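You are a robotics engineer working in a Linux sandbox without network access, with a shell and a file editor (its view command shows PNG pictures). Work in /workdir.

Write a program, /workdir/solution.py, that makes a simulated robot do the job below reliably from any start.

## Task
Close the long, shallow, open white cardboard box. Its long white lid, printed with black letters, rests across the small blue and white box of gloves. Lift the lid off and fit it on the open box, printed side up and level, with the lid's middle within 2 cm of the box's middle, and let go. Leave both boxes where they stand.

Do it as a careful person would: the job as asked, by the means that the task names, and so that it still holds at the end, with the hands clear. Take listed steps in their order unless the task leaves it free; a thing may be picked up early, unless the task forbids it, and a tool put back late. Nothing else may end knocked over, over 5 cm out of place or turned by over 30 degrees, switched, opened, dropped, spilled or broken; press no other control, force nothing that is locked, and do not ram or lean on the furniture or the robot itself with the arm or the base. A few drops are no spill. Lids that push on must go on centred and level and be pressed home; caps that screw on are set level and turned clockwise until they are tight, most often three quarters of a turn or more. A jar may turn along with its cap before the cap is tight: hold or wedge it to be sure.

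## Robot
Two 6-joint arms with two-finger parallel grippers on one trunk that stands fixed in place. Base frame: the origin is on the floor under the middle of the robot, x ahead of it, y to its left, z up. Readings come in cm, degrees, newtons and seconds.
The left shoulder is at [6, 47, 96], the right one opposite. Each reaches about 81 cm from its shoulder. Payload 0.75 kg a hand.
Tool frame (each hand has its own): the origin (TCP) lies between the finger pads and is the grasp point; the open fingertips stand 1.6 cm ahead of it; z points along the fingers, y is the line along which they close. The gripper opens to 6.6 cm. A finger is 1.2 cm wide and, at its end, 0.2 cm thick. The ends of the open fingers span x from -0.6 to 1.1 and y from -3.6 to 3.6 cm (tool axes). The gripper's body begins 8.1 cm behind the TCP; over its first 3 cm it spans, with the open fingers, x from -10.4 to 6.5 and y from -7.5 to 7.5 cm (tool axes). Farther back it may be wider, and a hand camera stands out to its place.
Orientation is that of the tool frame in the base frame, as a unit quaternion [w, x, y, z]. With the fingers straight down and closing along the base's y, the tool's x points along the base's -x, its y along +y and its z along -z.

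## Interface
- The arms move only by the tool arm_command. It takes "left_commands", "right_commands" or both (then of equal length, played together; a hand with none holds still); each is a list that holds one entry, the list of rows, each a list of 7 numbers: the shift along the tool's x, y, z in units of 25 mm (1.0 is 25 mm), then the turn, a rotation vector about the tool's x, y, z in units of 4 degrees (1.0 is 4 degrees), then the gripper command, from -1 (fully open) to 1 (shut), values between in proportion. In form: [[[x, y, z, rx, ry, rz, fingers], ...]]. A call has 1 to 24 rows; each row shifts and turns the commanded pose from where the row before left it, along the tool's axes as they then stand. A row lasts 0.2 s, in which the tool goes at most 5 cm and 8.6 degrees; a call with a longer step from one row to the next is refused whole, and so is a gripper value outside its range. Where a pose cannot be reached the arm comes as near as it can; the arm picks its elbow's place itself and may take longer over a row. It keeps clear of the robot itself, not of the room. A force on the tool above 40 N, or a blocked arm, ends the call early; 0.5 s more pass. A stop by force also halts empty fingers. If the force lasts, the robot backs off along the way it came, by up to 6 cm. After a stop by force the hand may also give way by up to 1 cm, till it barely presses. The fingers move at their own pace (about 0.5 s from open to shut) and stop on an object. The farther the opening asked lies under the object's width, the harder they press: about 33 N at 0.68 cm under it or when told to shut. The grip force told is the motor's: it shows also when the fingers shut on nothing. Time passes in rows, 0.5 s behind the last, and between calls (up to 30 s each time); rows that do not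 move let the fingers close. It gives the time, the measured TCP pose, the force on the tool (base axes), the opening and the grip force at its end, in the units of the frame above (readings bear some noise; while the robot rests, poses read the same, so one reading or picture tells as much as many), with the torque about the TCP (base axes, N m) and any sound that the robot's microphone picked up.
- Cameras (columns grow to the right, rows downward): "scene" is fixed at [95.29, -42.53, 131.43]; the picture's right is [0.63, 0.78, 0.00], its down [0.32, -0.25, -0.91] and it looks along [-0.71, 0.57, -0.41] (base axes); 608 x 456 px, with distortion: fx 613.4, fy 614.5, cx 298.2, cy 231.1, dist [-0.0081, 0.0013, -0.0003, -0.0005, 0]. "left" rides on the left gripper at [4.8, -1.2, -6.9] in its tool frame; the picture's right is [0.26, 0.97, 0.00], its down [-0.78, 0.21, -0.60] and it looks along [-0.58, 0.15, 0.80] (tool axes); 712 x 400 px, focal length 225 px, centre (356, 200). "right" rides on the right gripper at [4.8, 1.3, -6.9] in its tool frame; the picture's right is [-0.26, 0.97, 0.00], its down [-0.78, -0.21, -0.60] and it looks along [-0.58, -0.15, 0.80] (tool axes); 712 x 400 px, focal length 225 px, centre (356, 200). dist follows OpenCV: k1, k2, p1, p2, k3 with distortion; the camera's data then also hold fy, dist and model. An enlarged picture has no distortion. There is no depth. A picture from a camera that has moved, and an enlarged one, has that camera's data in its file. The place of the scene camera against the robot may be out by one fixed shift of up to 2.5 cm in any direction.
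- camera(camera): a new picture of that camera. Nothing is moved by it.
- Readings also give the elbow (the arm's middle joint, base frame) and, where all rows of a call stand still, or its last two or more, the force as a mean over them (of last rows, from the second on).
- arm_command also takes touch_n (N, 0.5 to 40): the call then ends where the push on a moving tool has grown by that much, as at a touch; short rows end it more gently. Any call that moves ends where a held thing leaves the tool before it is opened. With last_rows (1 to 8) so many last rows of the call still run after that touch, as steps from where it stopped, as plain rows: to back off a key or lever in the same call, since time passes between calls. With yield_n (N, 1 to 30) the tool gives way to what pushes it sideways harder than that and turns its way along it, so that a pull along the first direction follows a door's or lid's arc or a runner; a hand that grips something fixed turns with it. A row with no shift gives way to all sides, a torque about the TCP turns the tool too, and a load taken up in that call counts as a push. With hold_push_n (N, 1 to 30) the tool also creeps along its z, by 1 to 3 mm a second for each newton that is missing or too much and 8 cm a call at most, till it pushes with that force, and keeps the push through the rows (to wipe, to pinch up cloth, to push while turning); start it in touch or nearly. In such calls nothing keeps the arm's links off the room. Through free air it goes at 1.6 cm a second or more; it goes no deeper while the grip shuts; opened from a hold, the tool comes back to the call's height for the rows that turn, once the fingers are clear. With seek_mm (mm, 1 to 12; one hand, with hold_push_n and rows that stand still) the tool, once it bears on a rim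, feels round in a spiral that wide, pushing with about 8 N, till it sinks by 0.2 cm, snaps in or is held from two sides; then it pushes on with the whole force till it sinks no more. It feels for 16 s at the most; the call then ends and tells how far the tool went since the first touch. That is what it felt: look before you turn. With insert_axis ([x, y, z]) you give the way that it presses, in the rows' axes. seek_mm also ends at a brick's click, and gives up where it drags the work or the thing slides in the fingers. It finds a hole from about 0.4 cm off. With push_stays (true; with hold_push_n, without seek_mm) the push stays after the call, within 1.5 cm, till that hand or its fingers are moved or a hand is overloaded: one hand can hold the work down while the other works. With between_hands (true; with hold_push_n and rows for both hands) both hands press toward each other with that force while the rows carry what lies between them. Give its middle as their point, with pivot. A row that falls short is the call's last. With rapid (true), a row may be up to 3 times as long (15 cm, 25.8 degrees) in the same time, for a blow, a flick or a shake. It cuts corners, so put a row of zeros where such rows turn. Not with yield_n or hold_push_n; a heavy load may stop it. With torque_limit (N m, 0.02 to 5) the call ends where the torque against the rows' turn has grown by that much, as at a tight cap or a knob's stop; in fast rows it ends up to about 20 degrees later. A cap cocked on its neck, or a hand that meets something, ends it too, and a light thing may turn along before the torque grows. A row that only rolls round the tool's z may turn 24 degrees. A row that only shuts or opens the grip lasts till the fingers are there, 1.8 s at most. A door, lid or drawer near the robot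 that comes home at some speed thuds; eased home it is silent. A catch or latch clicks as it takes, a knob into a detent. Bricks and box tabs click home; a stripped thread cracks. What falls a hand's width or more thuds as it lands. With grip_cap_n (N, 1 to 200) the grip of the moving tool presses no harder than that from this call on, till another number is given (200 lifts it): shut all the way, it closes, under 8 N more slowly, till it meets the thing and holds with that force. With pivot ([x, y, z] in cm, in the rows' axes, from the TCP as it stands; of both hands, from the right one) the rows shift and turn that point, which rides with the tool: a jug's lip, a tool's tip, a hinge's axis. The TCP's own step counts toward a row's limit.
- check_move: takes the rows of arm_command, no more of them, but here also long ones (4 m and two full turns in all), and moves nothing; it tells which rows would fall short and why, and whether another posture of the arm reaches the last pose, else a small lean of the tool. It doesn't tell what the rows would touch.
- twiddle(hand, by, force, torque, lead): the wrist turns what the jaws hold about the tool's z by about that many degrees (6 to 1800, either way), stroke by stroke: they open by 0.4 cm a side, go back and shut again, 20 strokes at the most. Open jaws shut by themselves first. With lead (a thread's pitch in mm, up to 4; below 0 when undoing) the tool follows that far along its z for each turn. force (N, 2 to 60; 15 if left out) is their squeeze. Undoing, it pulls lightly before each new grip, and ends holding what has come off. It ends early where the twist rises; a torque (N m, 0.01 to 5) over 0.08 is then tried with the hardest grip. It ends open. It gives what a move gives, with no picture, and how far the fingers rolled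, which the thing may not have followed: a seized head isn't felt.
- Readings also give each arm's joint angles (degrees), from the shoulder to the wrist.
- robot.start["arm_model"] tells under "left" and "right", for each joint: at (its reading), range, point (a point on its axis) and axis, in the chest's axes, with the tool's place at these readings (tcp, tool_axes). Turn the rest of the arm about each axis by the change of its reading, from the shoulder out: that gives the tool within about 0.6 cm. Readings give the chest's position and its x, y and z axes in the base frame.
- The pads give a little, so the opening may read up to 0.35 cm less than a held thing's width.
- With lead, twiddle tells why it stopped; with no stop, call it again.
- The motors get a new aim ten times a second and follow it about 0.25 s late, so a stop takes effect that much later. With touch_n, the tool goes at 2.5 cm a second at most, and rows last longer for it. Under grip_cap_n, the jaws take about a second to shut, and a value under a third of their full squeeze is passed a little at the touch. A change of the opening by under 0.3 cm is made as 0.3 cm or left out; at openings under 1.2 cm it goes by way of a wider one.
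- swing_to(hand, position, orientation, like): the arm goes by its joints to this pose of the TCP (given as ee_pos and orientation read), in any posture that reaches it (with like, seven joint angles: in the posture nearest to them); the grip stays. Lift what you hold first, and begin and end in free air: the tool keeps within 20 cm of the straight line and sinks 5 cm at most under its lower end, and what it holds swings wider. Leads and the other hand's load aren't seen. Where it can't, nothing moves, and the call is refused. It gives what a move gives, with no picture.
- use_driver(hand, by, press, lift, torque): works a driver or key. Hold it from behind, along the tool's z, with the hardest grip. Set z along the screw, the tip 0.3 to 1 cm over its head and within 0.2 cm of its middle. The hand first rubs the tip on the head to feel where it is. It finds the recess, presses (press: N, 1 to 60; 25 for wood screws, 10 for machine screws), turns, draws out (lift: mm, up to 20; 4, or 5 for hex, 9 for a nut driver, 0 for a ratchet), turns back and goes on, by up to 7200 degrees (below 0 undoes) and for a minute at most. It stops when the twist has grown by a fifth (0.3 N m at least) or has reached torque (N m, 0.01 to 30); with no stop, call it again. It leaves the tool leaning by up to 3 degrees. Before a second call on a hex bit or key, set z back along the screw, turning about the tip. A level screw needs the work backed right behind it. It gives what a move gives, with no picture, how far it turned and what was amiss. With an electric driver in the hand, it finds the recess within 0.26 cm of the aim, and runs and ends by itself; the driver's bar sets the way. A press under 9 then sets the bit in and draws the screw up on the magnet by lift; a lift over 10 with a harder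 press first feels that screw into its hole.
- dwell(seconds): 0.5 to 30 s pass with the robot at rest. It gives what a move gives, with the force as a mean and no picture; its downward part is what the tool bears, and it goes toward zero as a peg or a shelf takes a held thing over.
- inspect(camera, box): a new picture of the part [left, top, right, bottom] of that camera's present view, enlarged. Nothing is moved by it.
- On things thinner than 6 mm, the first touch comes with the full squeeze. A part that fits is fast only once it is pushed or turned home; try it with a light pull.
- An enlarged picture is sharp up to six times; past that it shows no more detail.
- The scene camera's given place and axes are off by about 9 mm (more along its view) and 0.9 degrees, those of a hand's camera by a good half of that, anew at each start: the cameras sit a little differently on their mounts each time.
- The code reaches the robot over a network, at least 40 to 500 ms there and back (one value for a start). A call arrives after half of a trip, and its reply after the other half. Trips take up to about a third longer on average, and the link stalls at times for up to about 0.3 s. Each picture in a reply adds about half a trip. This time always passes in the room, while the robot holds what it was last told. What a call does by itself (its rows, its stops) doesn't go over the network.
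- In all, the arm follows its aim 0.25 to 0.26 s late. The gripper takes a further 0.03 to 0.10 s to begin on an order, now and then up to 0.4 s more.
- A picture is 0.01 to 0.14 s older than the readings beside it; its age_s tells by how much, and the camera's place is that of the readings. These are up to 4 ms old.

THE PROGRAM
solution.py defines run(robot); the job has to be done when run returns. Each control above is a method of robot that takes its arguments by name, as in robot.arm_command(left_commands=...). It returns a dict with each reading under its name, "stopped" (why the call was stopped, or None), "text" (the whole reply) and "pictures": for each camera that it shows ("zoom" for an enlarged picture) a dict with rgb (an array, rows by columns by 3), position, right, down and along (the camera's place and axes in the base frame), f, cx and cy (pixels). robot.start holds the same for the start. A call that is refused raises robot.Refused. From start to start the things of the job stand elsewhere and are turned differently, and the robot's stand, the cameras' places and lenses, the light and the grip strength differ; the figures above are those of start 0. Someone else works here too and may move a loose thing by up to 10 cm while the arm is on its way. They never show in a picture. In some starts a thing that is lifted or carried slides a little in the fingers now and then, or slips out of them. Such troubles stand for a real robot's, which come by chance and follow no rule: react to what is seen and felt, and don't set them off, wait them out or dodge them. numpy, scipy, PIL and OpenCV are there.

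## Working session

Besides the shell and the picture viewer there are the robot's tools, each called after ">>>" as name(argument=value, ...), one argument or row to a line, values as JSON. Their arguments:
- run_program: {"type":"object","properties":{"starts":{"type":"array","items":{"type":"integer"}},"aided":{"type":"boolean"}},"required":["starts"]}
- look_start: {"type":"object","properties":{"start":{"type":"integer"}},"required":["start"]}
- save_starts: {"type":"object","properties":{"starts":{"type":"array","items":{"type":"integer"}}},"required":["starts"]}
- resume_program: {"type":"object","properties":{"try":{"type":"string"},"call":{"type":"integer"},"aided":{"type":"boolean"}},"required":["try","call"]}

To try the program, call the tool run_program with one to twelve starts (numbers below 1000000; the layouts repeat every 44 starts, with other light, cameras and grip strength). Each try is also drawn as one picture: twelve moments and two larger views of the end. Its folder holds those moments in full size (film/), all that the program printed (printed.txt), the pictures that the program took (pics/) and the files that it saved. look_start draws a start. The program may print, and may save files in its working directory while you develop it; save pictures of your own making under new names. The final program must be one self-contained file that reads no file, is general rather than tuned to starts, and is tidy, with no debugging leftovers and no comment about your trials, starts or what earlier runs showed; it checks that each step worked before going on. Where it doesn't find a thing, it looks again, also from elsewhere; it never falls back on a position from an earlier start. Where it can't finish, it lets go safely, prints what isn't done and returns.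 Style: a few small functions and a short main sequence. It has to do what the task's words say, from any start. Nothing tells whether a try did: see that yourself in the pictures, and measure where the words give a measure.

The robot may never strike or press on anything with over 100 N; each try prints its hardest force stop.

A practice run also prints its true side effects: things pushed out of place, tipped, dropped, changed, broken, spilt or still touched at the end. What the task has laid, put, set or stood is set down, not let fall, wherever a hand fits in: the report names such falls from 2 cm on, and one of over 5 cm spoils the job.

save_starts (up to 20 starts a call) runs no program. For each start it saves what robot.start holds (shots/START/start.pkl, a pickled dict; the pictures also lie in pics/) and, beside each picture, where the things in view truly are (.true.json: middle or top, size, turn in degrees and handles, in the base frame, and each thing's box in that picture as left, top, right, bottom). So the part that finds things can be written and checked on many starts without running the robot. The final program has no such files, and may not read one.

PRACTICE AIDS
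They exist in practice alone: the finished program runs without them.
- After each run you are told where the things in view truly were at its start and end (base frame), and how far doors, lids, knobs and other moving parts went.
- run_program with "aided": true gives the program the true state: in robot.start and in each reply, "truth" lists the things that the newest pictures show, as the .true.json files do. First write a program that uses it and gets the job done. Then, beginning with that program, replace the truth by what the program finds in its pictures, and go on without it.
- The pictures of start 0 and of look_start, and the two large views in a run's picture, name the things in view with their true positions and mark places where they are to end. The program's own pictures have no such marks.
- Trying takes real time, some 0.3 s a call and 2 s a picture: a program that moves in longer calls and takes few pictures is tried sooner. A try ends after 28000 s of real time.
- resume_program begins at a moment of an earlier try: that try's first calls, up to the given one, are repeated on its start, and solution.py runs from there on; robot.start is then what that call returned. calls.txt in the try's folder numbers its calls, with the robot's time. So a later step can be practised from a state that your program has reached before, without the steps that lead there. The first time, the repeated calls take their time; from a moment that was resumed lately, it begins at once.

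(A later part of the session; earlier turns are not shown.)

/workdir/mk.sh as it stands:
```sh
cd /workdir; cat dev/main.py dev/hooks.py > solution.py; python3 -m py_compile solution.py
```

>>> run_program(
  starts=[442,446,450,454,458,462,466,470,474,478,482],
)

```text
start 442: the program ran to its end; ended at 210 s after 121 calls; force stops 0; side effects: none; picture: runs/064_start442/film.png
truly, at the start (base frame, cm): chart paper box lid middle [54.0, -9.0, 98.2], turned 0.0 degrees; chart paper box middle [65.2, 16.2, 91.6], turned -5.0 degrees; box of nitrile gloves middle [54.0, -9.0, 93.3], turned -90.0 degrees; centrifuge speed knob middle [58.1, -36.0, 93.2], turned to 0.0 degrees (shut 0.0, open 270.0)
truly, at the end (base frame, cm): chart paper box lid middle [65.1, 16.9, 91.9], turned -3.0 degrees; chart paper box middle [65.0, 16.9, 91.6], turned -3.0 degrees; box of nitrile gloves middle [54.0, -9.0, 93.3], turned -90.0 degrees; centrifuge lid middle [72.9, -33.0, 107.6], turned to -0.0 degrees (shut 0.0, open 100.0); centrifuge middle [73.2, -33.0, 98.0], turned -90.0 degrees
truly, parts that move: centrifuge speed knob turns from 0 (shut) to 270 (open) degrees: 0 at the start, 0 to 0 on the way, 0 at the end; centrifuge lid turns from 0 (shut) to 100 (open) degrees: -0 at the start, -0 to -0 on the way, -0 at the end; centrifuge power button slides from 0 (shut) to 2 (open) mm: -0 at the start, -0 to -0 on the way, -0 at the end

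start 446: the program ran to its end; ended at 133 s after 91 calls; force stops 0; side effects: none; picture: runs/064_start446/film.png
truly, at the start (base frame, cm): chart paper box lid middle [49.0, -13.7, 98.2], turned 0.0 degrees; chart paper box middle [44.0, 12.2, 91.6], turned -159.0 degrees; centrifuge power button middle [53.7, -66.4, 92.6], slid to -0.0 (shut 0.0, open 0.2); centrifuge speed knob middle [53.0, -61.0, 93.2], turned to 0.0 degrees (shut 0.0, open 270.0); box of nitrile gloves middle [49.0, -13.7, 93.3], turned -90.0 degrees; centrifuge lid middle [67.9, -58.0, 107.6], turned to -0.0 degrees (shut 0.0, open 100.0); centrifuge middle [68.2, -58.0, 98.0], turned -90.0 degrees; steel bath lid middle [51.5, 46.0, 120.7], turned -90.0 degrees
truly, at the end (base frame, cm): chart paper box lid middle [44.6, 12.3, 91.9], turned 22.0 degrees; chart paper box middle [44.5, 12.4, 91.6], turned -158.0 degrees; steel bath lid middle [51.5, 46.0, 120.7], turned -90.0 degrees; warming bath return hose middle [62.3, 33.0, 128.3]; box of nitrile gloves middle [49.0, -13.7, 93.3], turned -90.0 degrees
truly, parts that move: centrifuge power button slides from 0 (shut) to 2 (open) mm: -0 at the start, -0 to -0 on the way, -0 at the end; centrifuge speed knob turns from 0 (shut) to 270 (open) degrees: 0 at the start, 0 to 0 on the way, 0 at the end; centrifuge lid turns from 0 (shut) to 100 (open) degrees: -0 at the start, -0 to -0 on the way, -0 at the end
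Trouble: stopped in row 9 (right hand): the held thing left the tool; the commanded pose is now the measured one

start 450: the program ran to its end; ended at 179 s after 115 calls; force stops 0; side effects: none; picture: runs/064_start450/film.png
truly, at the start (base frame, cm): chart paper box lid middle [49.0, -16.3, 98.2], turned 0.0 degrees; chart paper box middle [50.3, 14.6, 91.6], turned -26.0 degrees; centrifuge power button middle [53.7, -56.4, 92.6], slid to -0.0 (shut 0.0, open 0.2); centrifuge speed knob middle [53.1, -51.0, 93.2], turned to 0.0 degrees (shut 0.0, open 270.0); box of nitrile gloves middle [49.0, -16.3, 93.3], turned -90.0 degrees
truly, at the end (base frame, cm): chart paper box lid middle [50.5, 15.1, 91.9], turned -24.0 degrees; chart paper box middle [50.4, 15.2, 91.6], turned -24.0 degrees; box of nitrile gloves middle [49.0, -16.3, 93.3], turned -90.0 degrees; steel bath lid middle [51.5, 56.0, 120.7], turned -90.0 degrees
truly, parts that move: centrifuge power button slides from 0 (shut) to 2 (open) mm: -0 at the start, -0 to -0 on the way, -0 at the end; centrifuge speed knob turns from 0 (shut) to 270 (open) degrees: 0 at the start, 0 to 0 on the way, 0 at the end; centrifuge lid turns from 0 (shut) to 100 (open) degrees: -0 at the start, -0 to -0 on the way, -0 at the end

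start 454: the program ran to its end; ended at 174 s after 115 calls; force stops 0; side effects: none; picture: runs/064_start454/film.png
truly, at the start (base frame, cm): chart paper box lid middle [39.1, -8.0, 98.2], turned 0.0 degrees; chart paper box middle [41.3, 24.8, 91.6], turned -10.0 degrees; box of nitrile gloves middle [39.1, -8.0, 93.3], turned -90.0 degrees; centrifuge lid middle [67.9, -43.0, 107.6], turned to -0.0 degrees (shut 0.0, open 100.0); centrifuge middle [68.2, -43.0, 98.0], turned -90.0 degrees; steel bath lid middle [51.5, 61.0, 120.7], turned -90.0 degrees
truly, at the end (base frame, cm): chart paper box lid middle [41.6, 25.1, 91.9], turned -8.0 degrees; chart paper box middle [41.6, 25.2, 91.6], turned -8.0 degrees; box of nitrile gloves middle [39.1, -8.0, 93.3], turned -90.0 degrees
truly, parts that move: centrifuge lid turns from 0 (shut) to 100 (open) degrees: -0 at the start, -0 to -0 on the way, -0 at the end; centrifuge speed knob turns from 0 (shut) to 270 (open) degrees: 0 at the start, 0 to 0 on the way, 0 at the end

start 458: the program ran to its end; ended at 161 s after 110 calls; force stops 0; side effects: none; picture: runs/064_start458/film.png
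truly, at the start (base frame, cm): chart paper box lid middle [49.0, -20.8, 98.2], turned 0.0 degrees; chart paper box middle [46.0, 15.5, 91.6], turned 80.0 degrees; centrifuge power button middle [53.7, -56.4, 92.6], slid to -0.0 (shut 0.0, open 0.2); centrifuge speed knob middle [53.0, -51.0, 93.2], turned to 0.0 degrees (shut 0.0, open 270.0); box of nitrile gloves middle [49.0, -20.8, 93.3], turned -90.0 degrees
truly, at the end (base frame, cm): chart paper box lid middle [46.3, 16.4, 91.9], turned 83.0 degrees; chart paper box middle [46.2, 16.3, 91.6], turned 83.0 degrees; box of nitrile gloves middle [49.0, -20.8, 93.3], turned -90.0 degrees; warming bath return hose middle [62.3, 43.0, 128.3]
truly, parts that move: centrifuge power button slides from 0 (shut) to 2 (open) mm: -0 at the start, -0 to -0 on the way, -0 at the end; centrifuge speed knob turns from 0 (shut) to 270 (open) degrees: 0 at the start, 0 to 0 on the way, 0 at the end; centrifuge lid turns from 0 (shut) to 100 (open) degrees: -0 at the start, -0 to -0 on the way, -0 at the end

start 462: the program ran to its end; ended at 192 s after 130 calls; force stops 0; side effects: none; picture: runs/064_start462/film.png
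truly, at the start (base frame, cm): chart paper box lid middle [56.9, -13.0, 98.2], turned 0.0 degrees; chart paper box middle [47.2, 14.0, 91.6], turned -26.0 degrees; centrifuge power button middle [53.7, -56.4, 92.6], slid to -0.0 (shut 0.0, open 0.2); centrifuge speed knob middle [53.1, -51.0, 93.2], turned to 0.0 degrees (shut 0.0, open 270.0); centrifuge lid middle [67.9, -48.0, 107.6], turned to -0.0 degrees (shut 0.0, open 100.0); box of nitrile gloves middle [56.9, -13.0, 93.3], turned -90.0 degrees; centrifuge middle [68.2, -48.0, 98.0], turned -90.0 degrees
truly, at the end (base frame, cm): chart paper box lid middle [48.2, 13.7, 91.9], turned -22.0 degrees; chart paper box middle [48.2, 13.8, 91.6], turned -22.0 degrees; box of nitrile gloves middle [56.9, -13.0, 93.3], turned -90.0 degrees
truly, parts that move: centrifuge power button slides from 0 (shut) to 2 (open) mm: -0 at the start, -0 to -0 on the way, -0 at the end; centrifuge speed knob turns from 0 (shut) to 270 (open) degrees: 0 at the start, 0 to 0 on the way, 0 at the end; centrifuge lid turns from 0 (shut) to 100 (open) degrees: -0 at the start, -0 to -0 on the way, -0 at the end

start 466: the program ran to its end; ended at 172 s after 113 calls; force stops 0; side effects: none; picture: runs/064_start466/film.png
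truly, at the start (base frame, cm): chart paper box lid middle [39.2, -8.0, 98.2], turned 0.0 degrees; chart paper box middle [43.3, 19.5, 91.6], turned 165.0 degrees; centrifuge power button middle [53.7, -51.4, 92.6], slid to -0.0 (shut 0.0, open 0.2); box of nitrile gloves middle [39.2, -8.0, 93.3], turned -90.0 degrees; centrifuge speed knob middle [53.0, -46.0, 93.2], turned to 0.0 degrees (shut 0.0, open 270.0); centrifuge lid middle [67.9, -43.0, 107.6], turned to -0.0 degrees (shut 0.0, open 100.0); centrifuge middle [68.2, -43.0, 98.0], turned -90.0 degrees
truly, at the end (base frame, cm): chart paper box lid middle [43.5, 19.8, 91.9], turned -13.0 degrees; chart paper box middle [43.4, 19.9, 91.6], turned 167.0 degrees; box of nitrile gloves middle [39.2, -8.0, 93.3], turned -90.0 degrees
truly, parts that move: centrifuge power button slides from 0 (shut) to 2 (open) mm: -0 at the start, -0 to -0 on the way, -0 at the end; centrifuge speed knob turns from 0 (shut) to 270 (open) degrees: 0 at the start, 0 to 0 on the way, 0 at the end; centrifuge lid turns from 0 (shut) to 100 (open) degrees: -0 at the start, -0 to -0 on the way, -0 at the end

start 470: the program ran to its end; ended at 172 s after 121 calls; force stops 0; side effects: none; picture: runs/064_start470/film.png
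truly, at the start (base frame, cm): chart paper box lid middle [34.3, -13.0, 98.2], turned 0.0 degrees; chart paper box middle [39.5, 24.3, 91.6], turned 5.0 degrees; box of nitrile gloves middle [34.3, -13.0, 93.3], turned -90.0 degrees; warming bath return hose middle [57.3, 43.0, 128.3]; steel bath lid middle [46.5, 56.0, 120.7], turned -90.0 degrees
truly, at the end (base frame, cm): chart paper box lid middle [39.4, 24.9, 91.9], turned 7.0 degrees; chart paper box middle [39.3, 24.9, 91.6], turned 7.0 degrees; box of nitrile gloves middle [34.3, -13.0, 93.3], turned -90.0 degrees
truly, parts that move: centrifuge lid turns from 0 (shut) to 100 (open) degrees: -0 at the start, -0 to -0 on the way, -0 at the end; centrifuge speed knob turns from 0 (shut) to 270 (open) degrees: 0 at the start, 0 to 0 on the way, 0 at the end; centrifuge power button slides from 0 (shut) to 2 (open) mm: -0 at the start, -0 to -0 on the way, -0 at the end

start 474: the program ran to its end; ended at 168 s after 114 calls; force stops 0; side effects: none; picture: runs/064_start474/film.png
truly, at the start (base frame, cm): chart paper box lid middle [49.0, -4.9, 98.2], turned 0.0 degrees; chart paper box middle [48.8, 24.0, 91.6], turned 17.0 degrees; box of nitrile gloves middle [49.0, -4.9, 93.3], turned -90.0 degrees; centrifuge lid middle [67.9, -48.0, 107.6], turned to -0.0 degrees (shut 0.0, open 100.0); centrifuge middle [68.2, -48.0, 98.0], turned -90.0 degrees; warming bath return hose middle [62.3, 43.0, 128.3]
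truly, at the end (base frame, cm): chart paper box lid middle [47.9, 23.2, 91.9], turned 16.0 degrees; chart paper box middle [47.8, 23.2, 91.6], turned 16.0 degrees; box of nitrile gloves middle [49.0, -4.9, 93.3], turned -90.0 degrees
truly, parts that move: centrifuge lid turns from 0 (shut) to 100 (open) degrees: -0 at the start, -0 to -0 on the way, -0 at the end

start 478: the program ran to its end; ended at 205 s after 123 calls; force stops 0; side effects: none; picture: runs/064_start478/film.png
truly, at the start (base frame, cm): chart paper box lid middle [49.0, -9.0, 98.2], turned 0.0 degrees; chart paper box middle [41.4, 20.9, 91.6], turned 172.0 degrees; centrifuge power button middle [53.7, -56.4, 92.6], slid to -0.0 (shut 0.0, open 0.2); centrifuge speed knob middle [53.0, -51.0, 93.2], turned to 0.0 degrees (shut 0.0, open 270.0); box of nitrile gloves middle [49.0, -9.0, 93.3], turned -90.0 degrees; centrifuge lid middle [67.9, -48.0, 107.6], turned to -0.0 degrees (shut 0.0, open 100.0); centrifuge middle [68.2, -48.0, 98.0], turned -90.0 degrees
truly, at the end (base frame, cm): chart paper box lid middle [41.6, 21.0, 91.9], turned -5.0 degrees; chart paper box middle [41.5, 20.9, 91.6], turned 175.0 degrees; box of nitrile gloves middle [49.0, -9.0, 93.3], turned -90.0 degrees
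truly, parts that move: centrifuge power button slides from 0 (shut) to 2 (open) mm: -0 at the start, -0 to -0 on the way, -0 at the end; centrifuge speed knob turns from 0 (shut) to 270 (open) degrees: 0 at the start, 0 to 0 on the way, 0 at the end; centrifuge lid turns from 0 (shut) to 100 (open) degrees: -0 at the start, -0 to -0 on the way, -0 at the end

start 482: the program ran to its end; ended at 259 s after 136 calls; force stops 0; side effects: none; picture: runs/064_start482/film.png
truly, at the start (base frame, cm): chart paper box lid middle [49.0, -21.0, 98.2], turned 0.0 degrees; chart paper box middle [49.0, 9.0, 91.6], turned -165.0 degrees; box of nitrile gloves middle [49.0, -21.0, 93.3], turned -90.0 degrees; centrifuge lid middle [67.9, -53.0, 107.6], turned to -0.0 degrees (shut 0.0, open 100.0)
truly, at the end (base frame, cm): chart paper box lid middle [50.5, 9.7, 91.9], turned 16.0 degrees; chart paper box middle [50.5, 9.7, 91.6], turned -164.0 degrees; box of nitrile gloves middle [49.0, -21.0, 93.3], turned -90.0 degrees; steel bath lid middle [51.5, 51.0, 120.7], turned -90.0 degrees
truly, parts that move: centrifuge lid turns from 0 (shut) to 100 (open) degrees: -0 at the start, -0 to -0 on the way, -0 at the end
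Trouble: stopped in row 17 (right hand): the held thing left the tool; the commanded pose is now the measured one
```

>>> run_program(
  starts=[443,447,451,455,459,463,467,471,475,479],
)

```text
start 443: the program ran to its end; ended at 135 s after 89 calls; force stops 0; side effects: none; picture: runs/065_start443/film.png
truly, at the start (base frame, cm): chart paper box lid middle [44.3, -13.0, 98.2], turned 0.0 degrees; chart paper box middle [52.2, 20.0, 91.6], turned 28.0 degrees; centrifuge lid middle [67.9, -48.0, 107.6], turned to -0.0 degrees (shut 0.0, open 100.0); centrifuge middle [68.2, -48.0, 98.0], turned -90.0 degrees
truly, at the end (base frame, cm): chart paper box lid middle [52.2, 20.4, 91.9], turned 30.0 degrees; chart paper box middle [52.1, 20.4, 91.6], turned 30.0 degrees; box of nitrile gloves middle [44.3, -13.0, 93.3], turned -90.0 degrees
truly, parts that move: centrifuge lid turns from 0 (shut) to 100 (open) degrees: -0 at the start, -0 to -0 on the way, -0 at the end; centrifuge speed knob turns from 0 (shut) to 270 (open) degrees: 0 at the start, 0 to 0 on the way, 0 at the end

start 447: the program ran to its end; ended at 147 s after 100 calls; force stops 0; side effects: none; picture: runs/065_start447/film.png
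truly, at the start (base frame, cm): chart paper box lid middle [59.2, -3.0, 98.2], turned 0.0 degrees; chart paper box middle [51.9, 26.8, 91.6], turned 6.0 degrees; box of nitrile gloves middle [59.2, -3.0, 93.3], turned -90.0 degrees; centrifuge lid middle [67.9, -38.0, 107.6], turned to -0.0 degrees (shut 0.0, open 100.0); centrifuge middle [68.2, -38.0, 98.0], turned -90.0 degrees
truly, at the end (base frame, cm): chart paper box lid middle [52.3, 27.2, 91.9], turned 8.0 degrees; chart paper box middle [52.2, 27.1, 91.6], turned 8.0 degrees; box of nitrile gloves middle [59.2, -3.0, 93.3], turned -90.0 degrees
truly, parts that move: centrifuge lid turns from 0 (shut) to 100 (open) degrees: -0 at the start, -0 to -0 on the way, -0 at the end

start 451: the program ran to its end; ended at 172 s after 107 calls; force stops 0; side effects: none; picture: runs/065_start451/film.png
truly, at the start (base frame, cm): chart paper box lid middle [62.3, -13.0, 98.2], turned 0.0 degrees; chart paper box middle [49.6, 11.2, 91.6], turned 1.0 degrees; centrifuge lid middle [67.9, -48.0, 107.6], turned to -0.0 degrees (shut 0.0, open 100.0); centrifuge middle [68.2, -48.0, 98.0], turned -90.0 degrees
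truly, at the end (base frame, cm): chart paper box lid middle [49.9, 11.8, 91.9], turned 3.0 degrees; chart paper box middle [49.8, 11.8, 91.6], turned 3.0 degrees
truly, parts that move: centrifuge lid turns from 0 (shut) to 100 (open) degrees: -0 at the start, -0 to -0 on the way, -0 at the end; centrifuge speed knob turns from 0 (shut) to 270 (open) degrees: 0 at the start, 0 to 0 on the way, 0 at the end

start 455: the program ran to its end; ended at 202 s after 122 calls; force stops 0; side effects: none; picture: runs/065_start455/film.png
truly, at the start (base frame, cm): chart paper box lid middle [42.1, -18.0, 98.2], turned 0.0 degrees; chart paper box middle [53.6, 6.0, 91.6], turned -18.0 degrees; box of nitrile gloves middle [42.1, -18.0, 93.3], turned -90.0 degrees; centrifuge lid middle [67.9, -53.0, 107.6], turned to -0.0 degrees (shut 0.0, open 100.0)
truly, at the end (base frame, cm): chart paper box lid middle [54.5, 6.6, 91.9], turned -15.0 degrees; chart paper box middle [54.4, 6.6, 91.6], turned -15.0 degrees; box of nitrile gloves middle [42.1, -18.0, 93.3], turned -90.0 degrees; warming bath return hose middle [62.3, 38.0, 128.3]; steel bath lid middle [51.5, 51.0, 120.7], turned -90.0 degrees
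truly, parts that move: centrifuge lid turns from 0 (shut) to 100 (open) degrees: -0 at the start, -0 to -0 on the way, -0 at the end

start 459: the program ran to its end; ended at 233 s after 124 calls; force stops 0; side effects: none; picture: runs/065_start459/film.png
truly, at the start (base frame, cm): chart paper box lid middle [63.2, -18.0, 98.2], turned 0.0 degrees; chart paper box middle [57.3, 10.2, 91.6], turned 158.0 degrees; centrifuge power button middle [53.7, -61.4, 92.6], slid to -0.0 (shut 0.0, open 0.2); centrifuge lid middle [67.9, -53.0, 107.6], turned to -0.0 degrees (shut 0.0, open 100.0); centrifuge middle [68.2, -53.0, 98.0], turned -90.0 degrees
truly, at the end (base frame, cm): chart paper box lid middle [57.8, 10.7, 91.9], turned -21.0 degrees; chart paper box middle [57.7, 10.7, 91.6], turned 159.0 degrees; box of nitrile gloves middle [63.2, -18.0, 93.3], turned -90.0 degrees; warming bath return hose middle [62.3, 38.0, 128.3]; steel bath lid middle [51.5, 51.0, 120.7], turned -90.0 degrees; warming bath cord middle [84.2, 16.7, 114.8]
truly, parts that move: centrifuge power button slides from 0 (shut) to 2 (open) mm: -0 at the start, -0 to -0 on the way, -0 at the end; centrifuge lid turns from 0 (shut) to 100 (open) degrees: -0 at the start, -0 to -0 on the way, -0 at the end; centrifuge speed knob turns from 0 (shut) to 270 (open) degrees: 0 at the start, 0 to 0 on the way, 0 at the end

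start 463: the program ran to its end; ended at 178 s after 131 calls; force stops 0; side effects: none; picture: runs/065_start463/film.png
truly, at the start (base frame, cm): chart paper box lid middle [49.0, -8.4, 98.2], turned 0.0 degrees; chart paper box middle [53.6, 18.7, 91.6], turned -5.0 degrees; box of nitrile gloves middle [49.0, -8.4, 93.3], turned -90.0 degrees; warming bath return hose middle [62.3, 43.0, 128.3]; steel bath lid middle [51.5, 56.0, 120.7], turned -90.0 degrees
truly, at the end (base frame, cm): chart paper box lid middle [54.0, 18.7, 91.9], turned -3.0 degrees; chart paper box middle [53.9, 18.7, 91.6], turned -3.0 degrees; box of nitrile gloves middle [49.0, -8.4, 93.3], turned -90.0 degrees; steel bath lid middle [51.5, 56.0, 120.7], turned -90.0 degrees; warming bath return hose middle [62.3, 43.0, 128.3]
truly, parts that move: centrifuge lid turns from 0 (shut) to 100 (open) degrees: -0 at the start, -0 to -0 on the way, -0 at the end; centrifuge speed knob turns from 0 (shut) to 270 (open) degrees: 0 at the start, 0 to 0 on the way, 0 at the end; centrifuge power button slides from 0 (shut) to 2 (open) mm: -0 at the start, -0 to -0 on the way, -0 at the end

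start 467: the program ran to its end; ended at 167 s after 106 calls; force stops 0; side effects: none; picture: runs/065_start467/film.png
truly, at the start (base frame, cm): chart paper box lid middle [54.0, -1.8, 98.2], turned 0.0 degrees; chart paper box middle [49.8, 17.6, 91.6], turned 178.0 degrees; box of nitrile gloves middle [54.0, -1.8, 93.3], turned -90.0 degrees
truly, at the end (base frame, cm): chart paper box lid middle [50.1, 17.6, 91.9], turned 0.0 degrees; chart paper box middle [50.0, 17.7, 91.6], turned 180.0 degrees; box of nitrile gloves middle [54.0, -1.8, 93.3], turned -90.0 degrees
truly, parts that move: centrifuge lid turns from 0 (shut) to 100 (open) degrees: -0 at the start, -0 to -0 on the way, -0 at the end; centrifuge speed knob turns from 0 (shut) to 270 (open) degrees: 0 at the start, 0 to 0 on the way, 0 at the end

start 471: the program ran to its end; ended at 303 s after 183 calls; force stops 0; side effects: none; picture: runs/065_start471/film.png
truly, at the start (base frame, cm): chart paper box lid middle [44.0, 6.5, 98.2], turned 0.0 degrees; chart paper box middle [54.4, 31.3, 91.6], turned -178.0 degrees; box of nitrile gloves middle [44.0, 6.5, 93.3], turned -90.0 degrees; warming bath return hose middle [57.3, 48.0, 128.3]; steel bath lid middle [46.5, 61.0, 120.7], turned -90.0 degrees
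truly, at the end (base frame, cm): chart paper box lid middle [57.6, 28.7, 93.4], turned 7.0 degrees; chart paper box middle [57.3, 28.8, 91.6], turned -173.0 degrees; box of nitrile gloves middle [44.0, 6.5, 93.3], turned -90.0 degrees; warming bath return hose middle [57.3, 48.0, 128.3]; steel bath lid middle [46.5, 61.0, 120.7], turned -90.0 degrees
truly, parts that move: centrifuge lid turns from 0 (shut) to 100 (open) degrees: -0 at the start, -0 to -0 on the way, -0 at the end; centrifuge speed knob turns from 0 (shut) to 270 (open) degrees: 0 at the start, 0 to 0 on the way, 0 at the end; centrifuge power button slides from 0 (shut) to 2 (open) mm: -0 at the start, -0 to -0 on the way, -0 at the end
Not done: the lid is not seated on the box.

start 475: the program ran to its end; ended at 217 s after 142 calls; force stops 0; side effects: none; picture: runs/065_start475/film.png
truly, at the start (base frame, cm): chart paper box lid middle [40.9, -13.0, 98.2], turned 0.0 degrees; chart paper box middle [35.4, 19.3, 91.6], turned 137.0 degrees; centrifuge power button middle [48.7, -56.4, 92.6], slid to -0.0 (shut 0.0, open 0.2); centrifuge speed knob middle [48.1, -51.0, 93.2], turned to 0.0 degrees (shut 0.0, open 270.0); box of nitrile gloves middle [40.9, -13.0, 93.3], turned -90.0 degrees; centrifuge lid middle [62.9, -48.0, 107.6], turned to -0.0 degrees (shut 0.0, open 100.0); centrifuge middle [63.2, -48.0, 98.0], turned -90.0 degrees; steel bath lid middle [46.5, 56.0, 120.7], turned -90.0 degrees
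truly, at the end (base frame, cm): chart paper box lid middle [36.4, 18.1, 91.9], turned -41.0 degrees; chart paper box middle [36.4, 18.3, 91.6], turned 139.0 degrees; box of nitrile gloves middle [40.9, -13.0, 93.3], turned -90.0 degrees
truly, parts that move: centrifuge power button slides from 0 (shut) to 2 (open) mm: -0 at the start, -0 to -0 on the way, -0 at the end; centrifuge speed knob turns from 0 (shut) to 270 (open) degrees: 0 at the start, 0 to 0 on the way, 0 at the end; centrifuge lid turns from 0 (shut) to 100 (open) degrees: -0 at the start, -0 to -0 on the way, -0 at the end

start 479: the program ran to its end; ended at 186 s after 121 calls; force stops 0; side effects: none; picture: runs/065_start479/film.png
truly, at the start (base frame, cm): chart paper box lid middle [54.0, -10.9, 98.2], turned 0.0 degrees; chart paper box middle [48.1, 15.4, 91.6], turned 0.0 degrees; centrifuge power button middle [58.7, -61.4, 92.6], slid to -0.0 (shut 0.0, open 0.2); centrifuge speed knob middle [58.0, -56.0, 93.2], turned to 0.0 degrees (shut 0.0, open 270.0); box of nitrile gloves middle [54.0, -10.9, 93.3], turned -90.0 degrees; centrifuge lid middle [72.9, -53.0, 107.6], turned to -0.0 degrees (shut 0.0, open 100.0); centrifuge middle [73.2, -53.0, 98.0], turned -90.0 degrees
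truly, at the end (base frame, cm): chart paper box lid middle [48.1, 15.7, 91.9], turned 2.0 degrees; chart paper box middle [48.0, 15.7, 91.6], turned 2.0 degrees; box of nitrile gloves middle [54.0, -10.9, 93.3], turned -90.0 degrees
truly, parts that move: centrifuge power button slides from 0 (shut) to 2 (open) mm: -0 at the start, -0 to -0 on the way, -0 at the end; centrifuge speed knob turns from 0 (shut) to 270 (open) degrees: 0 at the start, 0 to 0 on the way, 0 at the end; centrifuge lid turns from 0 (shut) to 100 (open) degrees: -0 at the start, -0 to -0 on the way, -0 at the end
```

View /workdir/runs/065_start471/film.png

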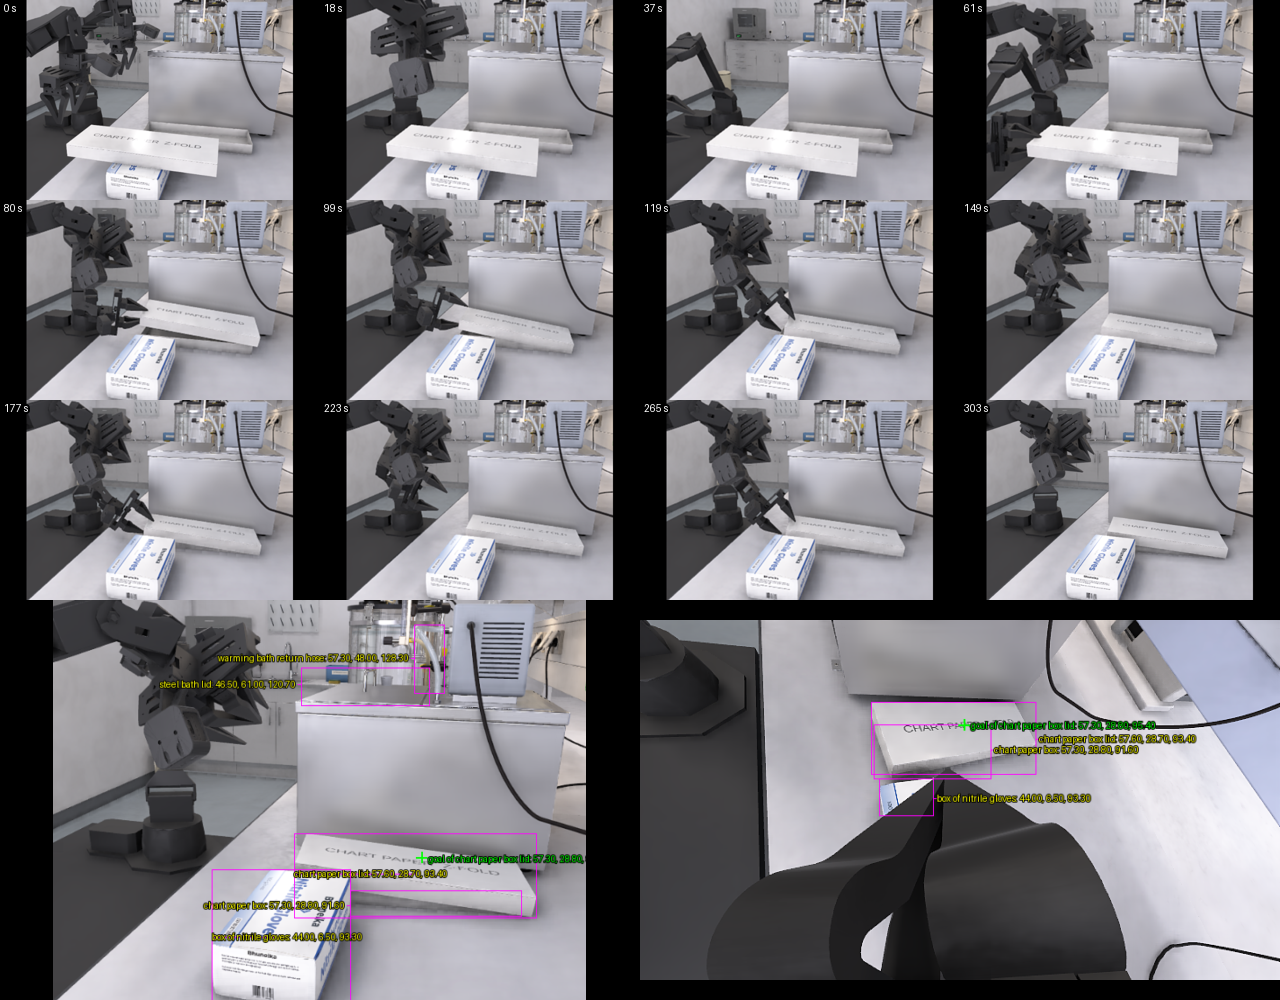

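```bash
cd /workdir; ls runs/065_start471 runs/065_start471/pics | head -150 | tr '\n' ' '; echo; sed -n 75,183p runs/065_start471/calls.txt | cut -c1-110 | awk '{printf "%s | ", $0; if (NR%2==0) print ""}'; for s in 31 75 119 163 207 251; do ls -d runs/*_start$s 2>/dev/null; done
```

```text
runs/065_start471: calls.txt film film.png pics printed.txt solution.py  runs/065_start471/pics: 000_left.json 000_left.png 000_right.json 000_right.png 000_scene.json 000_scene.png 010_zoom.json 010_zoom.png 011_zoom.json 011_zoom.png 013_zoom.json 013_zoom.png 014_zoom.json 014_zoom.png 017_zoom.json 017_zoom.png 018_zoom.json 018_zoom.png 020_zoom.json 020_zoom.png 021_zoom.json 021_zoom.png 024_zoom.json 024_zoom.png 025_zoom.json 025_zoom.png 029_zoom.json 029_zoom.png 030_zoom.json 030_zoom.png 034_zoom.json 034_zoom.png 037_zoom.json 037_zoom.png 041_zoom.json 041_zoom.png 043_zoom.json 043_zoom.png 047_zoom.json 047_zoom.png 052_zoom.json 052_zoom.png 053_zoom.json 053_zoom.png 056_zoom.json 056_zoom.png 057_zoom.json 057_zoom.png 063_zoom.json 063_zoom.png 065_zoom.json 065_zoom.png 067_zoom.json 067_zoom.png 070_zoom.json 070_zoom.png 072_zoom.json 072_zoom.png 075_zoom.json 075_zoom.png 077_zoom.json 077_zoom.png 079_zoom.json 079_zoom.png 082_zoom.json 082_zoom.png 084_zoom.json 084_zoom.png 091_zoom.json 091_zoom.png 101_zoom.json 101_zoom.png 105_zoom.json 105_zoom.png 108_zoom.json 108_zoom.png 124_zoom.json 124_zoom.png 128_zoom.json 128_zoom.png 131_zoom.json 131_zoom.png 147_zoom.json 147_zoom.png 151_zoom.json 151_zoom.png 154_zoom.json 154_zoom.png 169_zoom.json 169_zoom.png 173_zoom.json 173_zoom.png 176_zoom.json 176_zoom.png 191_zoom.json 191_zoom.png 194_zoom.json 194_zoom.png 198_zoom.json 198_zoom.png 214_zoom.json 214_zoom.png 
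75 96.5 s arm_command | 76 96.6 s inspect | 
77 98.9 s arm_command | 78 100.1 s arm_command | 
79 101.9 s arm_command | 80 103.1 s arm_command | 
81 105.1 s arm_command | 82 106.5 s arm_command | 
83 107.7 s arm_command | 84 107.9 s inspect | 
85 110.8 s arm_command | 86 111.6 s swing_to | 
87 111.8 s inspect | 88 115.2 s arm_command | 
89 116.4 s arm_command | 90 116.5 s inspect | 
91 119.4 s arm_command | 92 120.6 s arm_command | 
93 121.8 s arm_command | 94 123.3 s arm_command | 
95 124.8 s arm_command | 96 130.8 s arm_command | 
97 136.7 s arm_command | 98 140.2 s arm_command | 
99 141.6 s arm_command | 100 143.0 s arm_command | 
101 144.2 s arm_command | 102 146.0 s arm_command | 
103 146.2 s inspect | 104 148.8 s arm_command | 
105 149.7 s swing_to | 106 149.8 s inspect | 
107 153.2 s arm_command | 108 154.4 s arm_command | 
109 154.5 s inspect | 110 157.3 s arm_command | 
111 158.5 s arm_command | 112 159.7 s arm_command | 
113 160.9 s arm_command | 114 162.3 s arm_command | 
115 168.4 s arm_command | 116 174.3 s arm_command | 
117 177.4 s arm_command | 118 178.8 s arm_command | 
119 180.2 s arm_command | 120 181.4 s arm_command | 
121 183.2 s arm_command | 122 183.3 s inspect | 
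123 186.0 s arm_command | 124 186.8 s swing_to | 
125 186.9 s inspect | 126 190.3 s arm_command | 
127 191.6 s arm_command | 128 191.7 s inspect | 
129 194.5 s arm_command | 130 195.7 s arm_command | 
131 197.3 s arm_command | 132 198.6 s arm_command | 
133 200.2 s arm_command | 134 206.2 s arm_command | 
135 211.8 s arm_command | 136 214.8 s arm_command | 
137 216.2 s arm_command | 138 217.6 s arm_command | 
139 218.8 s arm_command | 140 220.6 s arm_command | 
141 220.7 s inspect | 142 223.4 s arm_command | 
143 224.2 s swing_to | 144 224.4 s inspect | 
145 227.8 s arm_command | 146 229.0 s arm_command | 
147 229.2 s inspect | 148 232.3 s arm_command | 
149 233.5 s arm_command | 150 234.7 s arm_command | 
151 235.9 s arm_command | 152 237.3 s arm_command | 
153 243.3 s arm_command | 154 248.7 s arm_command | 
155 251.9 s arm_command | 156 253.3 s arm_command | 
157 254.8 s arm_command | 158 256.0 s arm_command | 
159 257.8 s arm_command | 160 257.9 s inspect | 
161 260.6 s arm_command | 162 261.4 s swing_to | 
163 261.6 s inspect | 164 265.1 s arm_command | 
165 266.3 s arm_command | 166 266.4 s inspect | 
167 269.3 s arm_command | 168 270.5 s arm_command | 
169 271.9 s arm_command | 170 273.1 s arm_command | 
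171 274.6 s arm_command | 172 281.1 s arm_command | 
173 286.5 s arm_command | 174 289.5 s arm_command | 
175 290.9 s arm_command | 176 292.3 s arm_command | 
177 293.7 s arm_command | 178 295.6 s arm_command | 
179 296.8 s arm_command | 180 296.9 s inspect | 
181 298.8 s arm_command | 182 300.6 s arm_command | 
183 302.8 s arm_command | runs/044_start31
runs/045_start75
runs/049_start207
runs/055_start251
```

```bash
cd /workdir; sh mk.sh; for f in 044_start31 045_start75 049_start207 055_start251; do echo == $f; grep '^plan\|^squarest\|^end\|^trouble\|^touch\|^closed\|^rock' runs/$f/log.txt | sed 's/  */ /g' | cut -c1-150; done
```

```text
== 044_start31
trouble text=the box is nowhere to be seen
trouble text=the box is nowhere to be seen
trouble text=the box is nowhere to be seen
== 045_start75
plan left ((0, 15, 1), 0) [ 45.53 7.29 100.2 ] ypr -2.4 0.0 -0.0 [55.8 32.03 92.36] ypr 0.1 -0.0 -0.0
end [-0.46 0.59 1.8 ] ypr 1.7 5.2 0.3 L[53.7 31.9 93.4] y4 t5 z[90.2 96.6] B[53.2 31.8] y-176.0
squarest hold=(0, 0, 1) margin=24.45347352409054
touch 119.9 [36.04 29.8 94.67] s47 w 6.61 0.0 L[55.0 31.3 93.3] y5 t5 z[90.1 96.5] B[54.0 31.3] y-175.0
closed 126.5 [36.29 29.78 95.05] s46 w 5.35 7.1 L[54.8 31.2 93.3] y5 t5 z[90.1 96.5] B[53.8 31.2] y-175.0
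rock 135.4 [34.89 29.64 94.12] s36 w 4.19 0.1 L[53.9 31.0 91.9] y5 t0 z[90.2 93.5] B[53.8 31.1] y-175.0
end [-0.41 -0.37 0.37] ypr 2.8 0.3 0.1 L[53.9 31.0 91.9] y5 t0 z[90.2 93.5] B[53.8 31.1] y-175.0
== 049_start207
plan left ((0, 15, 1), 0) [ 45.79 8.11 100.18] ypr -1.8 0.0 -0.0 [55.63 32.63 93.18] ypr 0.7 -0.0 -0.0
end [-0.77 0.42 1.84] ypr 1.5 5.2 0.2 L[53.4 31.7 93.4] y4 t5 z[90.2 96.6] B[53.0 31.7] y-176.0
squarest hold=(0, 0, 1) margin=25.0464095347093
touch 100.7 [35.88 29.78 94.7 ] s47 w 6.59 0.8 L[56.1 30.9 93.3] y4 t5 z[90.1 96.5] B[55.4 30.9] y-175.0
closed 106.7 [35.95 29.78 94.71] s46 w 6.48 5.6 L[56.1 30.9 93.3] y4 t5 z[90.1 96.5] B[55.4 30.9] y-175.0
rock 115.4 [35.01 29.83 94.52] s35 w 4.7 5.4 L[54.4 30.7 93.3] y5 t5 z[90.1 96.5] B[53.9 30.7] y-175.0
end [ 0.06 -0.69 1.83] ypr 2.5 5.1 0.2 L[54.3 30.6 93.4] y5 t5 z[90.2 96.6] B[53.8 30.6] y-175.0
squarest hold=(0, 0, 1) margin=27.842875613002217
touch 136.2 [37.34 28.6 94.62] s47 w 6.59 0.3 L[56.0 30.2 93.3] y6 t5 z[90.1 96.5] B[54.6 30.2] y-174.0
closed 142.2 [37.41 28.6 94.71] s47 w 6.17 6.2 L[55.9 30.2 93.3] y6 t5 z[90.1 96.5] B[54.6 30.2] y-174.0
rock 150.7 [36.03 28.54 93.78] s36 w 4.55 0.0 L[54.7 29.9 92.6] y6 t2 z[90.2 95.0] B[54.7 30.0] y-175.0
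end [ 0.43 -1.43 0.39] ypr 3.3 0.2 0.1 L[54.8 29.9 91.9] y5 t0 z[90.2 93.5] B[54.7 30.0] y-175.0
== 055_start251
plan left ((0, 0, 1), 0) [46.3 7.4 99.2] ypr -2.3 0.0 -0.0 [54.31 30.68 92.84] ypr 0.1 0.0 -0.0
end [-1.23 0.52 1.9 ] ypr 0.2 5.3 0.2 L[52.9 31.9 93.4] y2 t5 z[90.2 96.6] B[52.6 31.8] y-178.0
squarest hold=(0, 0, 1) margin=20.674601660931515
touch 128.2 [37.06 30.17 94.74] s46 w 6.6 0.2 L[57.0 30.9 93.3] y4 t5 z[90.1 96.5] B[55.4 30.9] y-176.0
closed 134.3 [37.17 30.16 94.89] s46 w 6.01 4.9 L[56.9 30.9 93.3] y4 t5 z[90.0 96.5] B[55.3 30.8] y-176.0
rock 142.8 [36.1 30.12 94.5 ] s35 w 4.85 5.2 L[55.4 30.5 93.3] y4 t5 z[90.1 96.5] B[54.5 30.5] y-176.0
end [ 1.24 -0.98 1.91] ypr 1.6 5.4 0.1 L[55.4 30.5 93.4] y4 t5 z[90.1 96.6] B[54.5 30.5] y-176.0
squarest hold=(0, 0, 1) margin=26.874194731581607
touch 164.5 [38.21 28.59 94.62] s47 w 6.6 0.1 L[56.3 30.4 93.3] y4 t5 z[90.1 96.5] B[55.2 30.4] y-176.0
closed 170.6 [38.24 28.57 94.62] s47 w 6.47 5.3 L[56.2 30.3 93.3] y4 t5 z[90.1 96.5] B[55.3 30.3] y-176.0
rock 179.1 [37.2 28.42 94.42] s35 w 4.88 5.9 L[55.8 30.0 93.4] y4 t5 z[90.2 96.6] B[55.4 30.1] y-176.0
end [ 1.57 -1.45 1.94] ypr 1.6 5.4 0.0 L[55.8 30.0 93.4] y4 t5 z[90.2 96.6] B[55.5 30.1] y-176.0
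squarest hold=(0, 0, 1) margin=30.997598880182068
touch 202.6 [38.74 28.12 94.57] s47 w 6.6 1.9 L[56.2 29.6 93.4] y5 t5 z[90.2 96.5] B[55.8 29.7] y-175.0
closed 208.7 [38.75 28.08 94.58] s47 w 6.4 7.0 L[56.1 29.6 93.3] y5 t5 z[90.2 96.5] B[55.8 29.6] y-175.0
rock 217.2 [37.51 27.93 94.01] s35 w 4.22 0.0 L[56.7 29.5 91.9] y5 t0 z[90.2 93.5] B[56.5 29.6] y-175.0
end [ 2.32 -1.98 0.39] ypr 2.7 0.3 0.1 L[56.7 29.5 91.9] y5 t0 z[90.2 93.5] B[56.5 29.6] y-175.0
```

>>> run_program(
  starts=[471,515,559],
  aided=true,
)

```text
start 471: the program ran to its end; ended at 190 s after 134 calls; force stops 0; side effects: none; picture: runs/066_start471/film.png
truly, at the start (base frame, cm): chart paper box lid middle [44.0, 6.5, 98.2], turned 0.0 degrees; chart paper box middle [54.4, 31.3, 91.6], turned -178.0 degrees; box of nitrile gloves middle [44.0, 6.5, 93.3], turned -90.0 degrees; warming bath return hose middle [57.3, 48.0, 128.3]; steel bath lid middle [46.5, 61.0, 120.7], turned -90.0 degrees
truly, at the end (base frame, cm): chart paper box lid middle [53.4, 29.4, 91.9], turned 0.0 degrees; chart paper box middle [53.3, 29.5, 91.6], turned -180.0 degrees; box of nitrile gloves middle [44.0, 6.5, 93.3], turned -90.0 degrees; warming bath return hose middle [57.3, 48.0, 128.3]; steel bath lid middle [46.5, 61.0, 120.7], turned -90.0 degrees; warming bath cord middle [79.2, 26.7, 114.8]
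truly, parts that move: centrifuge lid turns from 0 (shut) to 100 (open) degrees: -0 at the start, -0 to -0 on the way, -0 at the end; centrifuge speed knob turns from 0 (shut) to 270 (open) degrees: 0 at the start, 0 to 0 on the way, 0 at the end; centrifuge power button slides from 0 (shut) to 2 (open) mm: -0 at the start, -0 to -0 on the way, -0 at the end

start 515: the program ran to its end; ended at 198 s after 118 calls; force stops 0; side effects: none; picture: runs/066_start515/film.png
truly, at the start (base frame, cm): chart paper box lid middle [44.0, 6.5, 98.2], turned 0.0 degrees; chart paper box middle [54.4, 31.3, 91.6], turned -178.0 degrees; centrifuge speed knob middle [48.1, -46.0, 93.2], turned to 0.0 degrees (shut 0.0, open 270.0); centrifuge power button middle [48.7, -51.4, 92.6], slid to -0.0 (shut 0.0, open 0.2); centrifuge lid middle [62.9, -43.0, 107.6], turned to -0.0 degrees (shut 0.0, open 100.0); steel bath lid middle [46.5, 61.0, 120.7], turned -90.0 degrees; box of nitrile gloves middle [44.0, 6.5, 93.3], turned -90.0 degrees; centrifuge middle [63.2, -43.0, 98.0], turned -90.0 degrees
truly, at the end (base frame, cm): chart paper box lid middle [55.3, 31.4, 91.9], turned 4.0 degrees; chart paper box middle [55.2, 31.4, 91.6], turned -176.0 degrees; box of nitrile gloves middle [44.0, 6.5, 93.3], turned -90.0 degrees; steel bath lid middle [46.5, 61.0, 120.7], turned -90.0 degrees
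truly, parts that move: centrifuge speed knob turns from 0 (shut) to 270 (open) degrees: 0 at the start, 0 to 0 on the way, 0 at the end; centrifuge power button slides from 0 (shut) to 2 (open) mm: -0 at the start, -0 to -0 on the way, -0 at the end; centrifuge lid turns from 0 (shut) to 100 (open) degrees: -0 at the start, -0 to -0 on the way, -0 at the end

start 559: the program ran to its end; ended at 123 s after 91 calls; force stops 0; side effects: none; picture: runs/066_start559/film.png
truly, at the start (base frame, cm): chart paper box lid middle [44.0, 6.5, 98.2], turned 0.0 degrees; chart paper box middle [54.4, 31.3, 91.6], turned -178.0 degrees; centrifuge speed knob middle [48.1, -46.0, 93.2], turned to 0.0 degrees (shut 0.0, open 270.0); centrifuge power button middle [48.7, -51.4, 92.6], slid to -0.0 (shut 0.0, open 0.2); box of nitrile gloves middle [44.0, 6.5, 93.3], turned -90.0 degrees; centrifuge lid middle [62.9, -43.0, 107.6], turned to -0.0 degrees (shut 0.0, open 100.0); steel bath lid middle [46.5, 61.0, 120.7], turned -90.0 degrees; warming bath return hose middle [57.3, 48.0, 128.3]; centrifuge middle [63.2, -43.0, 98.0], turned -90.0 degrees
truly, at the end (base frame, cm): chart paper box lid middle [52.9, 32.2, 91.9], turned 4.0 degrees; chart paper box middle [52.9, 32.1, 91.6], turned -176.0 degrees; box of nitrile gloves middle [44.0, 6.5, 93.3], turned -90.0 degrees; warming bath return hose middle [57.3, 48.0, 128.3]; steel bath lid middle [46.5, 61.0, 120.7], turned -90.0 degrees
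truly, parts that move: centrifuge speed knob turns from 0 (shut) to 270 (open) degrees: 0 at the start, 0 to 0 on the way, 0 at the end; centrifuge power button slides from 0 (shut) to 2 (open) mm: -0 at the start, -0 to -0 on the way, -0 at the end; centrifuge lid turns from 0 (shut) to 100 (open) degrees: -0 at the start, -0 to -0 on the way, -0 at the end
```

```bash
cd /workdir; cp final_061.py solution.py; for s in 471 515 559; do echo == $s; grep '^plan' runs/066_start$s/log.txt | cut -c1-40; sed -n '/^end/,$p' runs/066_start$s/log.txt | grep -v 'see box' | sed 's/  */ /g' | cut -c1-150; done
```

```text
== 471
plan left ((0, 15, 1), 0) [46.28  7.38 9
end [0.1 0.28 1.65] ypr 1.2 4.6 0.4 L[53.1 30.0 93.4] y0 t5 z[90.2 96.6] B[52.6 30.0] y180.0
squarest hold=(0, 0, 1) margin=22.56570074815281
48 find lid m0.95 sat0.01 [51.94 30.12 92.25] ypr -0.2 8.6 -1.0 off [-0.52 0.24 -0.54]
49 find lid m0.87 sat0.01 [53.01 29.64 94.11] ypr -0.1 6.3 -3.2 off [ 0.86 -0.59 1.28]
49 near m0.74 v0.00 off [ 0.6 -0.66 1.36] ypr 1.7 -1.2 -1.3
before 161.7 [35.9 29.28 95.07] s47 w 6.58 0.0 L[53.7 29.6 93.4] y1 t5 z[90.2 96.6] B[52.9 29.7] y-180.0
touch 163.1 [35.76 29.22 94.66] s47 w 6.6 0.8 L[53.7 29.6 93.3] y1 t5 z[90.1 96.5] B[52.9 29.7] y-180.0
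closed 169.1 [35.79 29.19 94.71] s47 w 6.3 5.0 L[53.6 29.6 93.3] y1 t5 z[90.1 96.5] B[52.9 29.6] y-180.0
rock 177.7 [34.54 29.16 94.16] s36 w 4.46 0.1 L[53.4 29.4 92.8] y0 t3 z[90.2 95.4] B[53.3 29.5] y-180.0
away 183.5 [31.34 29.27 97.23] s36 w 6.58 0.0 L[53.4 29.4 91.9] y0 t0 z[90.2 93.5] B[53.3 29.5] y-180.0
50 find lid m0.97 sat0.00 [53.13 30.23 93.06] ypr -0.8 -0.1 0.3 off [ 0.21 -0.81 -0.13]
end [ 0.32 -0.28 0.22] ypr 2.0 -0.1 0.3 L[53.4 29.4 91.9] y0 t0 z[90.2 93.5] B[53.3 29.5] y-180.0
== 515
plan left ((0, 15, 1), 0) [46.41  7.42 9
end [-0.39 0.54 1.91] ypr 1.0 5.4 -0.6 L[53.7 31.9 93.4] y3 t5 z[90.2 96.6] B[53.3 31.8] y-177.0
squarest hold=(0, 0, 1) margin=21.13784373232703
31 find lid m0.94 sat0.00 [52.59 31.82 92.42] ypr 3.0 8.4 -1.2 off [-0.76 -0.94 -0.57]
32 find lid m0.93 sat0.05 [53.2 31.88 93.9 ] ypr 3.5 7.1 -2.6 off [ 0.42 -0.19 1.14]
32 near m0.59 v0.00 off [ 0.45 -0.2 1.12] ypr 0.5 -1.5 -0.8
before 126.9 [36.55 30.51 95.09] s47 w 6.57 0.1 L[54.1 31.8 93.4] y3 t5 z[90.2 96.6] B[53.7 31.7] y-177.0
touch 128.4 [36.55 30.48 94.58] s47 w 6.6 1.1 L[54.1 31.8 93.4] y3 t5 z[90.2 96.5] B[53.7 31.7] y-177.0
closed 134.6 [36.54 30.45 94.63] s46 w 6.29 5.3 L[54.1 31.7 93.3] y3 t5 z[90.2 96.5] B[53.7 31.6] y-177.0
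rock 143.9 [35.48 30.28 94.45] s35 w 4.81 5.3 L[54.0 31.6 93.4] y3 t5 z[90.2 96.6] B[53.8 31.6] y-177.0
away 150.2 [32.07 30.19 97.21] s35 w 6.6 0.0 L[54.0 31.6 93.4] y3 t5 z[90.2 96.6] B[53.8 31.6] y-177.0
33 find lid m0.91 sat0.01 [53.73 32.22 94.33] ypr 1.8 5.4 -0.6 off [ 0.25 -0.32 0.03]
end [-0.13 0.25 1.94] ypr 1.1 5.4 -0.6 L[54.0 31.6 93.4] y3 t5 z[90.2 96.6] B[53.8 31.6] y-177.0
squarest hold=(0, 0, 1) margin=22.28603986412452
34 find lid m0.92 sat0.01 [52.88 31.55 92.44] ypr 3.2 8.6 -1.0 off [-0.73 -0.96 -0.53]
35 find lid m0.94 sat0.05 [53.46 31.62 93.95] ypr 3.7 7.1 -2.5 off [ 0.4 -0.19 1.12]
35 near m0.75 v0.00 off [ 0.43 -0.49 1.1 ] ypr 1.9 -1.5 -0.4
before 167.5 [37.66 30.08 95.23] s47 w 6.6 0.0 L[54.9 31.6 93.4] y3 t5 z[90.2 96.6] B[54.6 31.6] y-177.0
touch 169.0 [37.47 30.08 94.63] s47 w 6.6 0.1 L[54.9 31.6 93.4] y3 t5 z[90.2 96.5] B[54.6 31.6] y-177.0
closed 175.2 [37.55 30.03 94.66] s47 w 6.29 6.8 L[54.8 31.5 93.3] y3 t5 z[90.2 96.5] B[54.6 31.5] y-177.0
rock 183.8 [36.25 29.91 94.09] s36 w 4.17 0.1 L[55.3 31.4 91.9] y4 t0 z[90.2 93.5] B[55.2 31.4] y-176.0
away 191.6 [32.99 30.08 97.08] s36 w 6.57 0.0 L[55.3 31.4 91.9] y4 t0 z[90.2 93.5] B[55.2 31.4] y-176.0
36 find lid m0.96 sat0.00 [54.93 32.02 92.82] ypr 2.1 0.5 -0.7 off [ 1.18 -0.35 0.28]
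end [1.06 0.03 0.44] ypr 1.4 0.5 -0.7 L[55.3 31.4 91.9] y4 t0 z[90.2 93.5] B[55.2 31.4] y-176.0
== 559
plan left ((0, 15, 1), 0) [45.06  7.55 9
end [-1.31 0.88 0.45] ypr 1.6 0.2 -0.1 L[52.9 32.2 91.9] y4 t0 z[90.2 93.5] B[52.9 32.1] y-176.0
```

```bash
cd /workdir; ls -t dev | head -70 | tr '\n' ' '; echo; ls *.py *.sh | tr '\n' ' '; cat mk.sh; grep -l "resum" dev/* *.sh 2>/dev/null
```

```text
main_061.py main.py main_060.py wid.py pdiff.py tplan2.py topt.py layouts.py topview.py tcal.py closer.py main_056.py main_pre_tidy.py fake2.py tplan3.py touch.py fake.py main_050.py offs.py tplan.py treg.py tsearch.py main_046.py tstand.py probe.py rec.py probe2.py gl.py hooks.py lag.py tswing.py ed.py tsee.py shim.py tv2.py refind.py tvant.py draw.py gaps.py fing.py tv.py vis.py e3.py base.py e2.py sheet.py e1.py reach.py 
final.py final_056.py final_061.py hk.sh lg.sh mk.sh mkfinal.sh pr.sh solution.py summ.py cd /workdir; cat dev/main.py dev/hooks.py > solution.py; python3 -m py_compile solution.py
```

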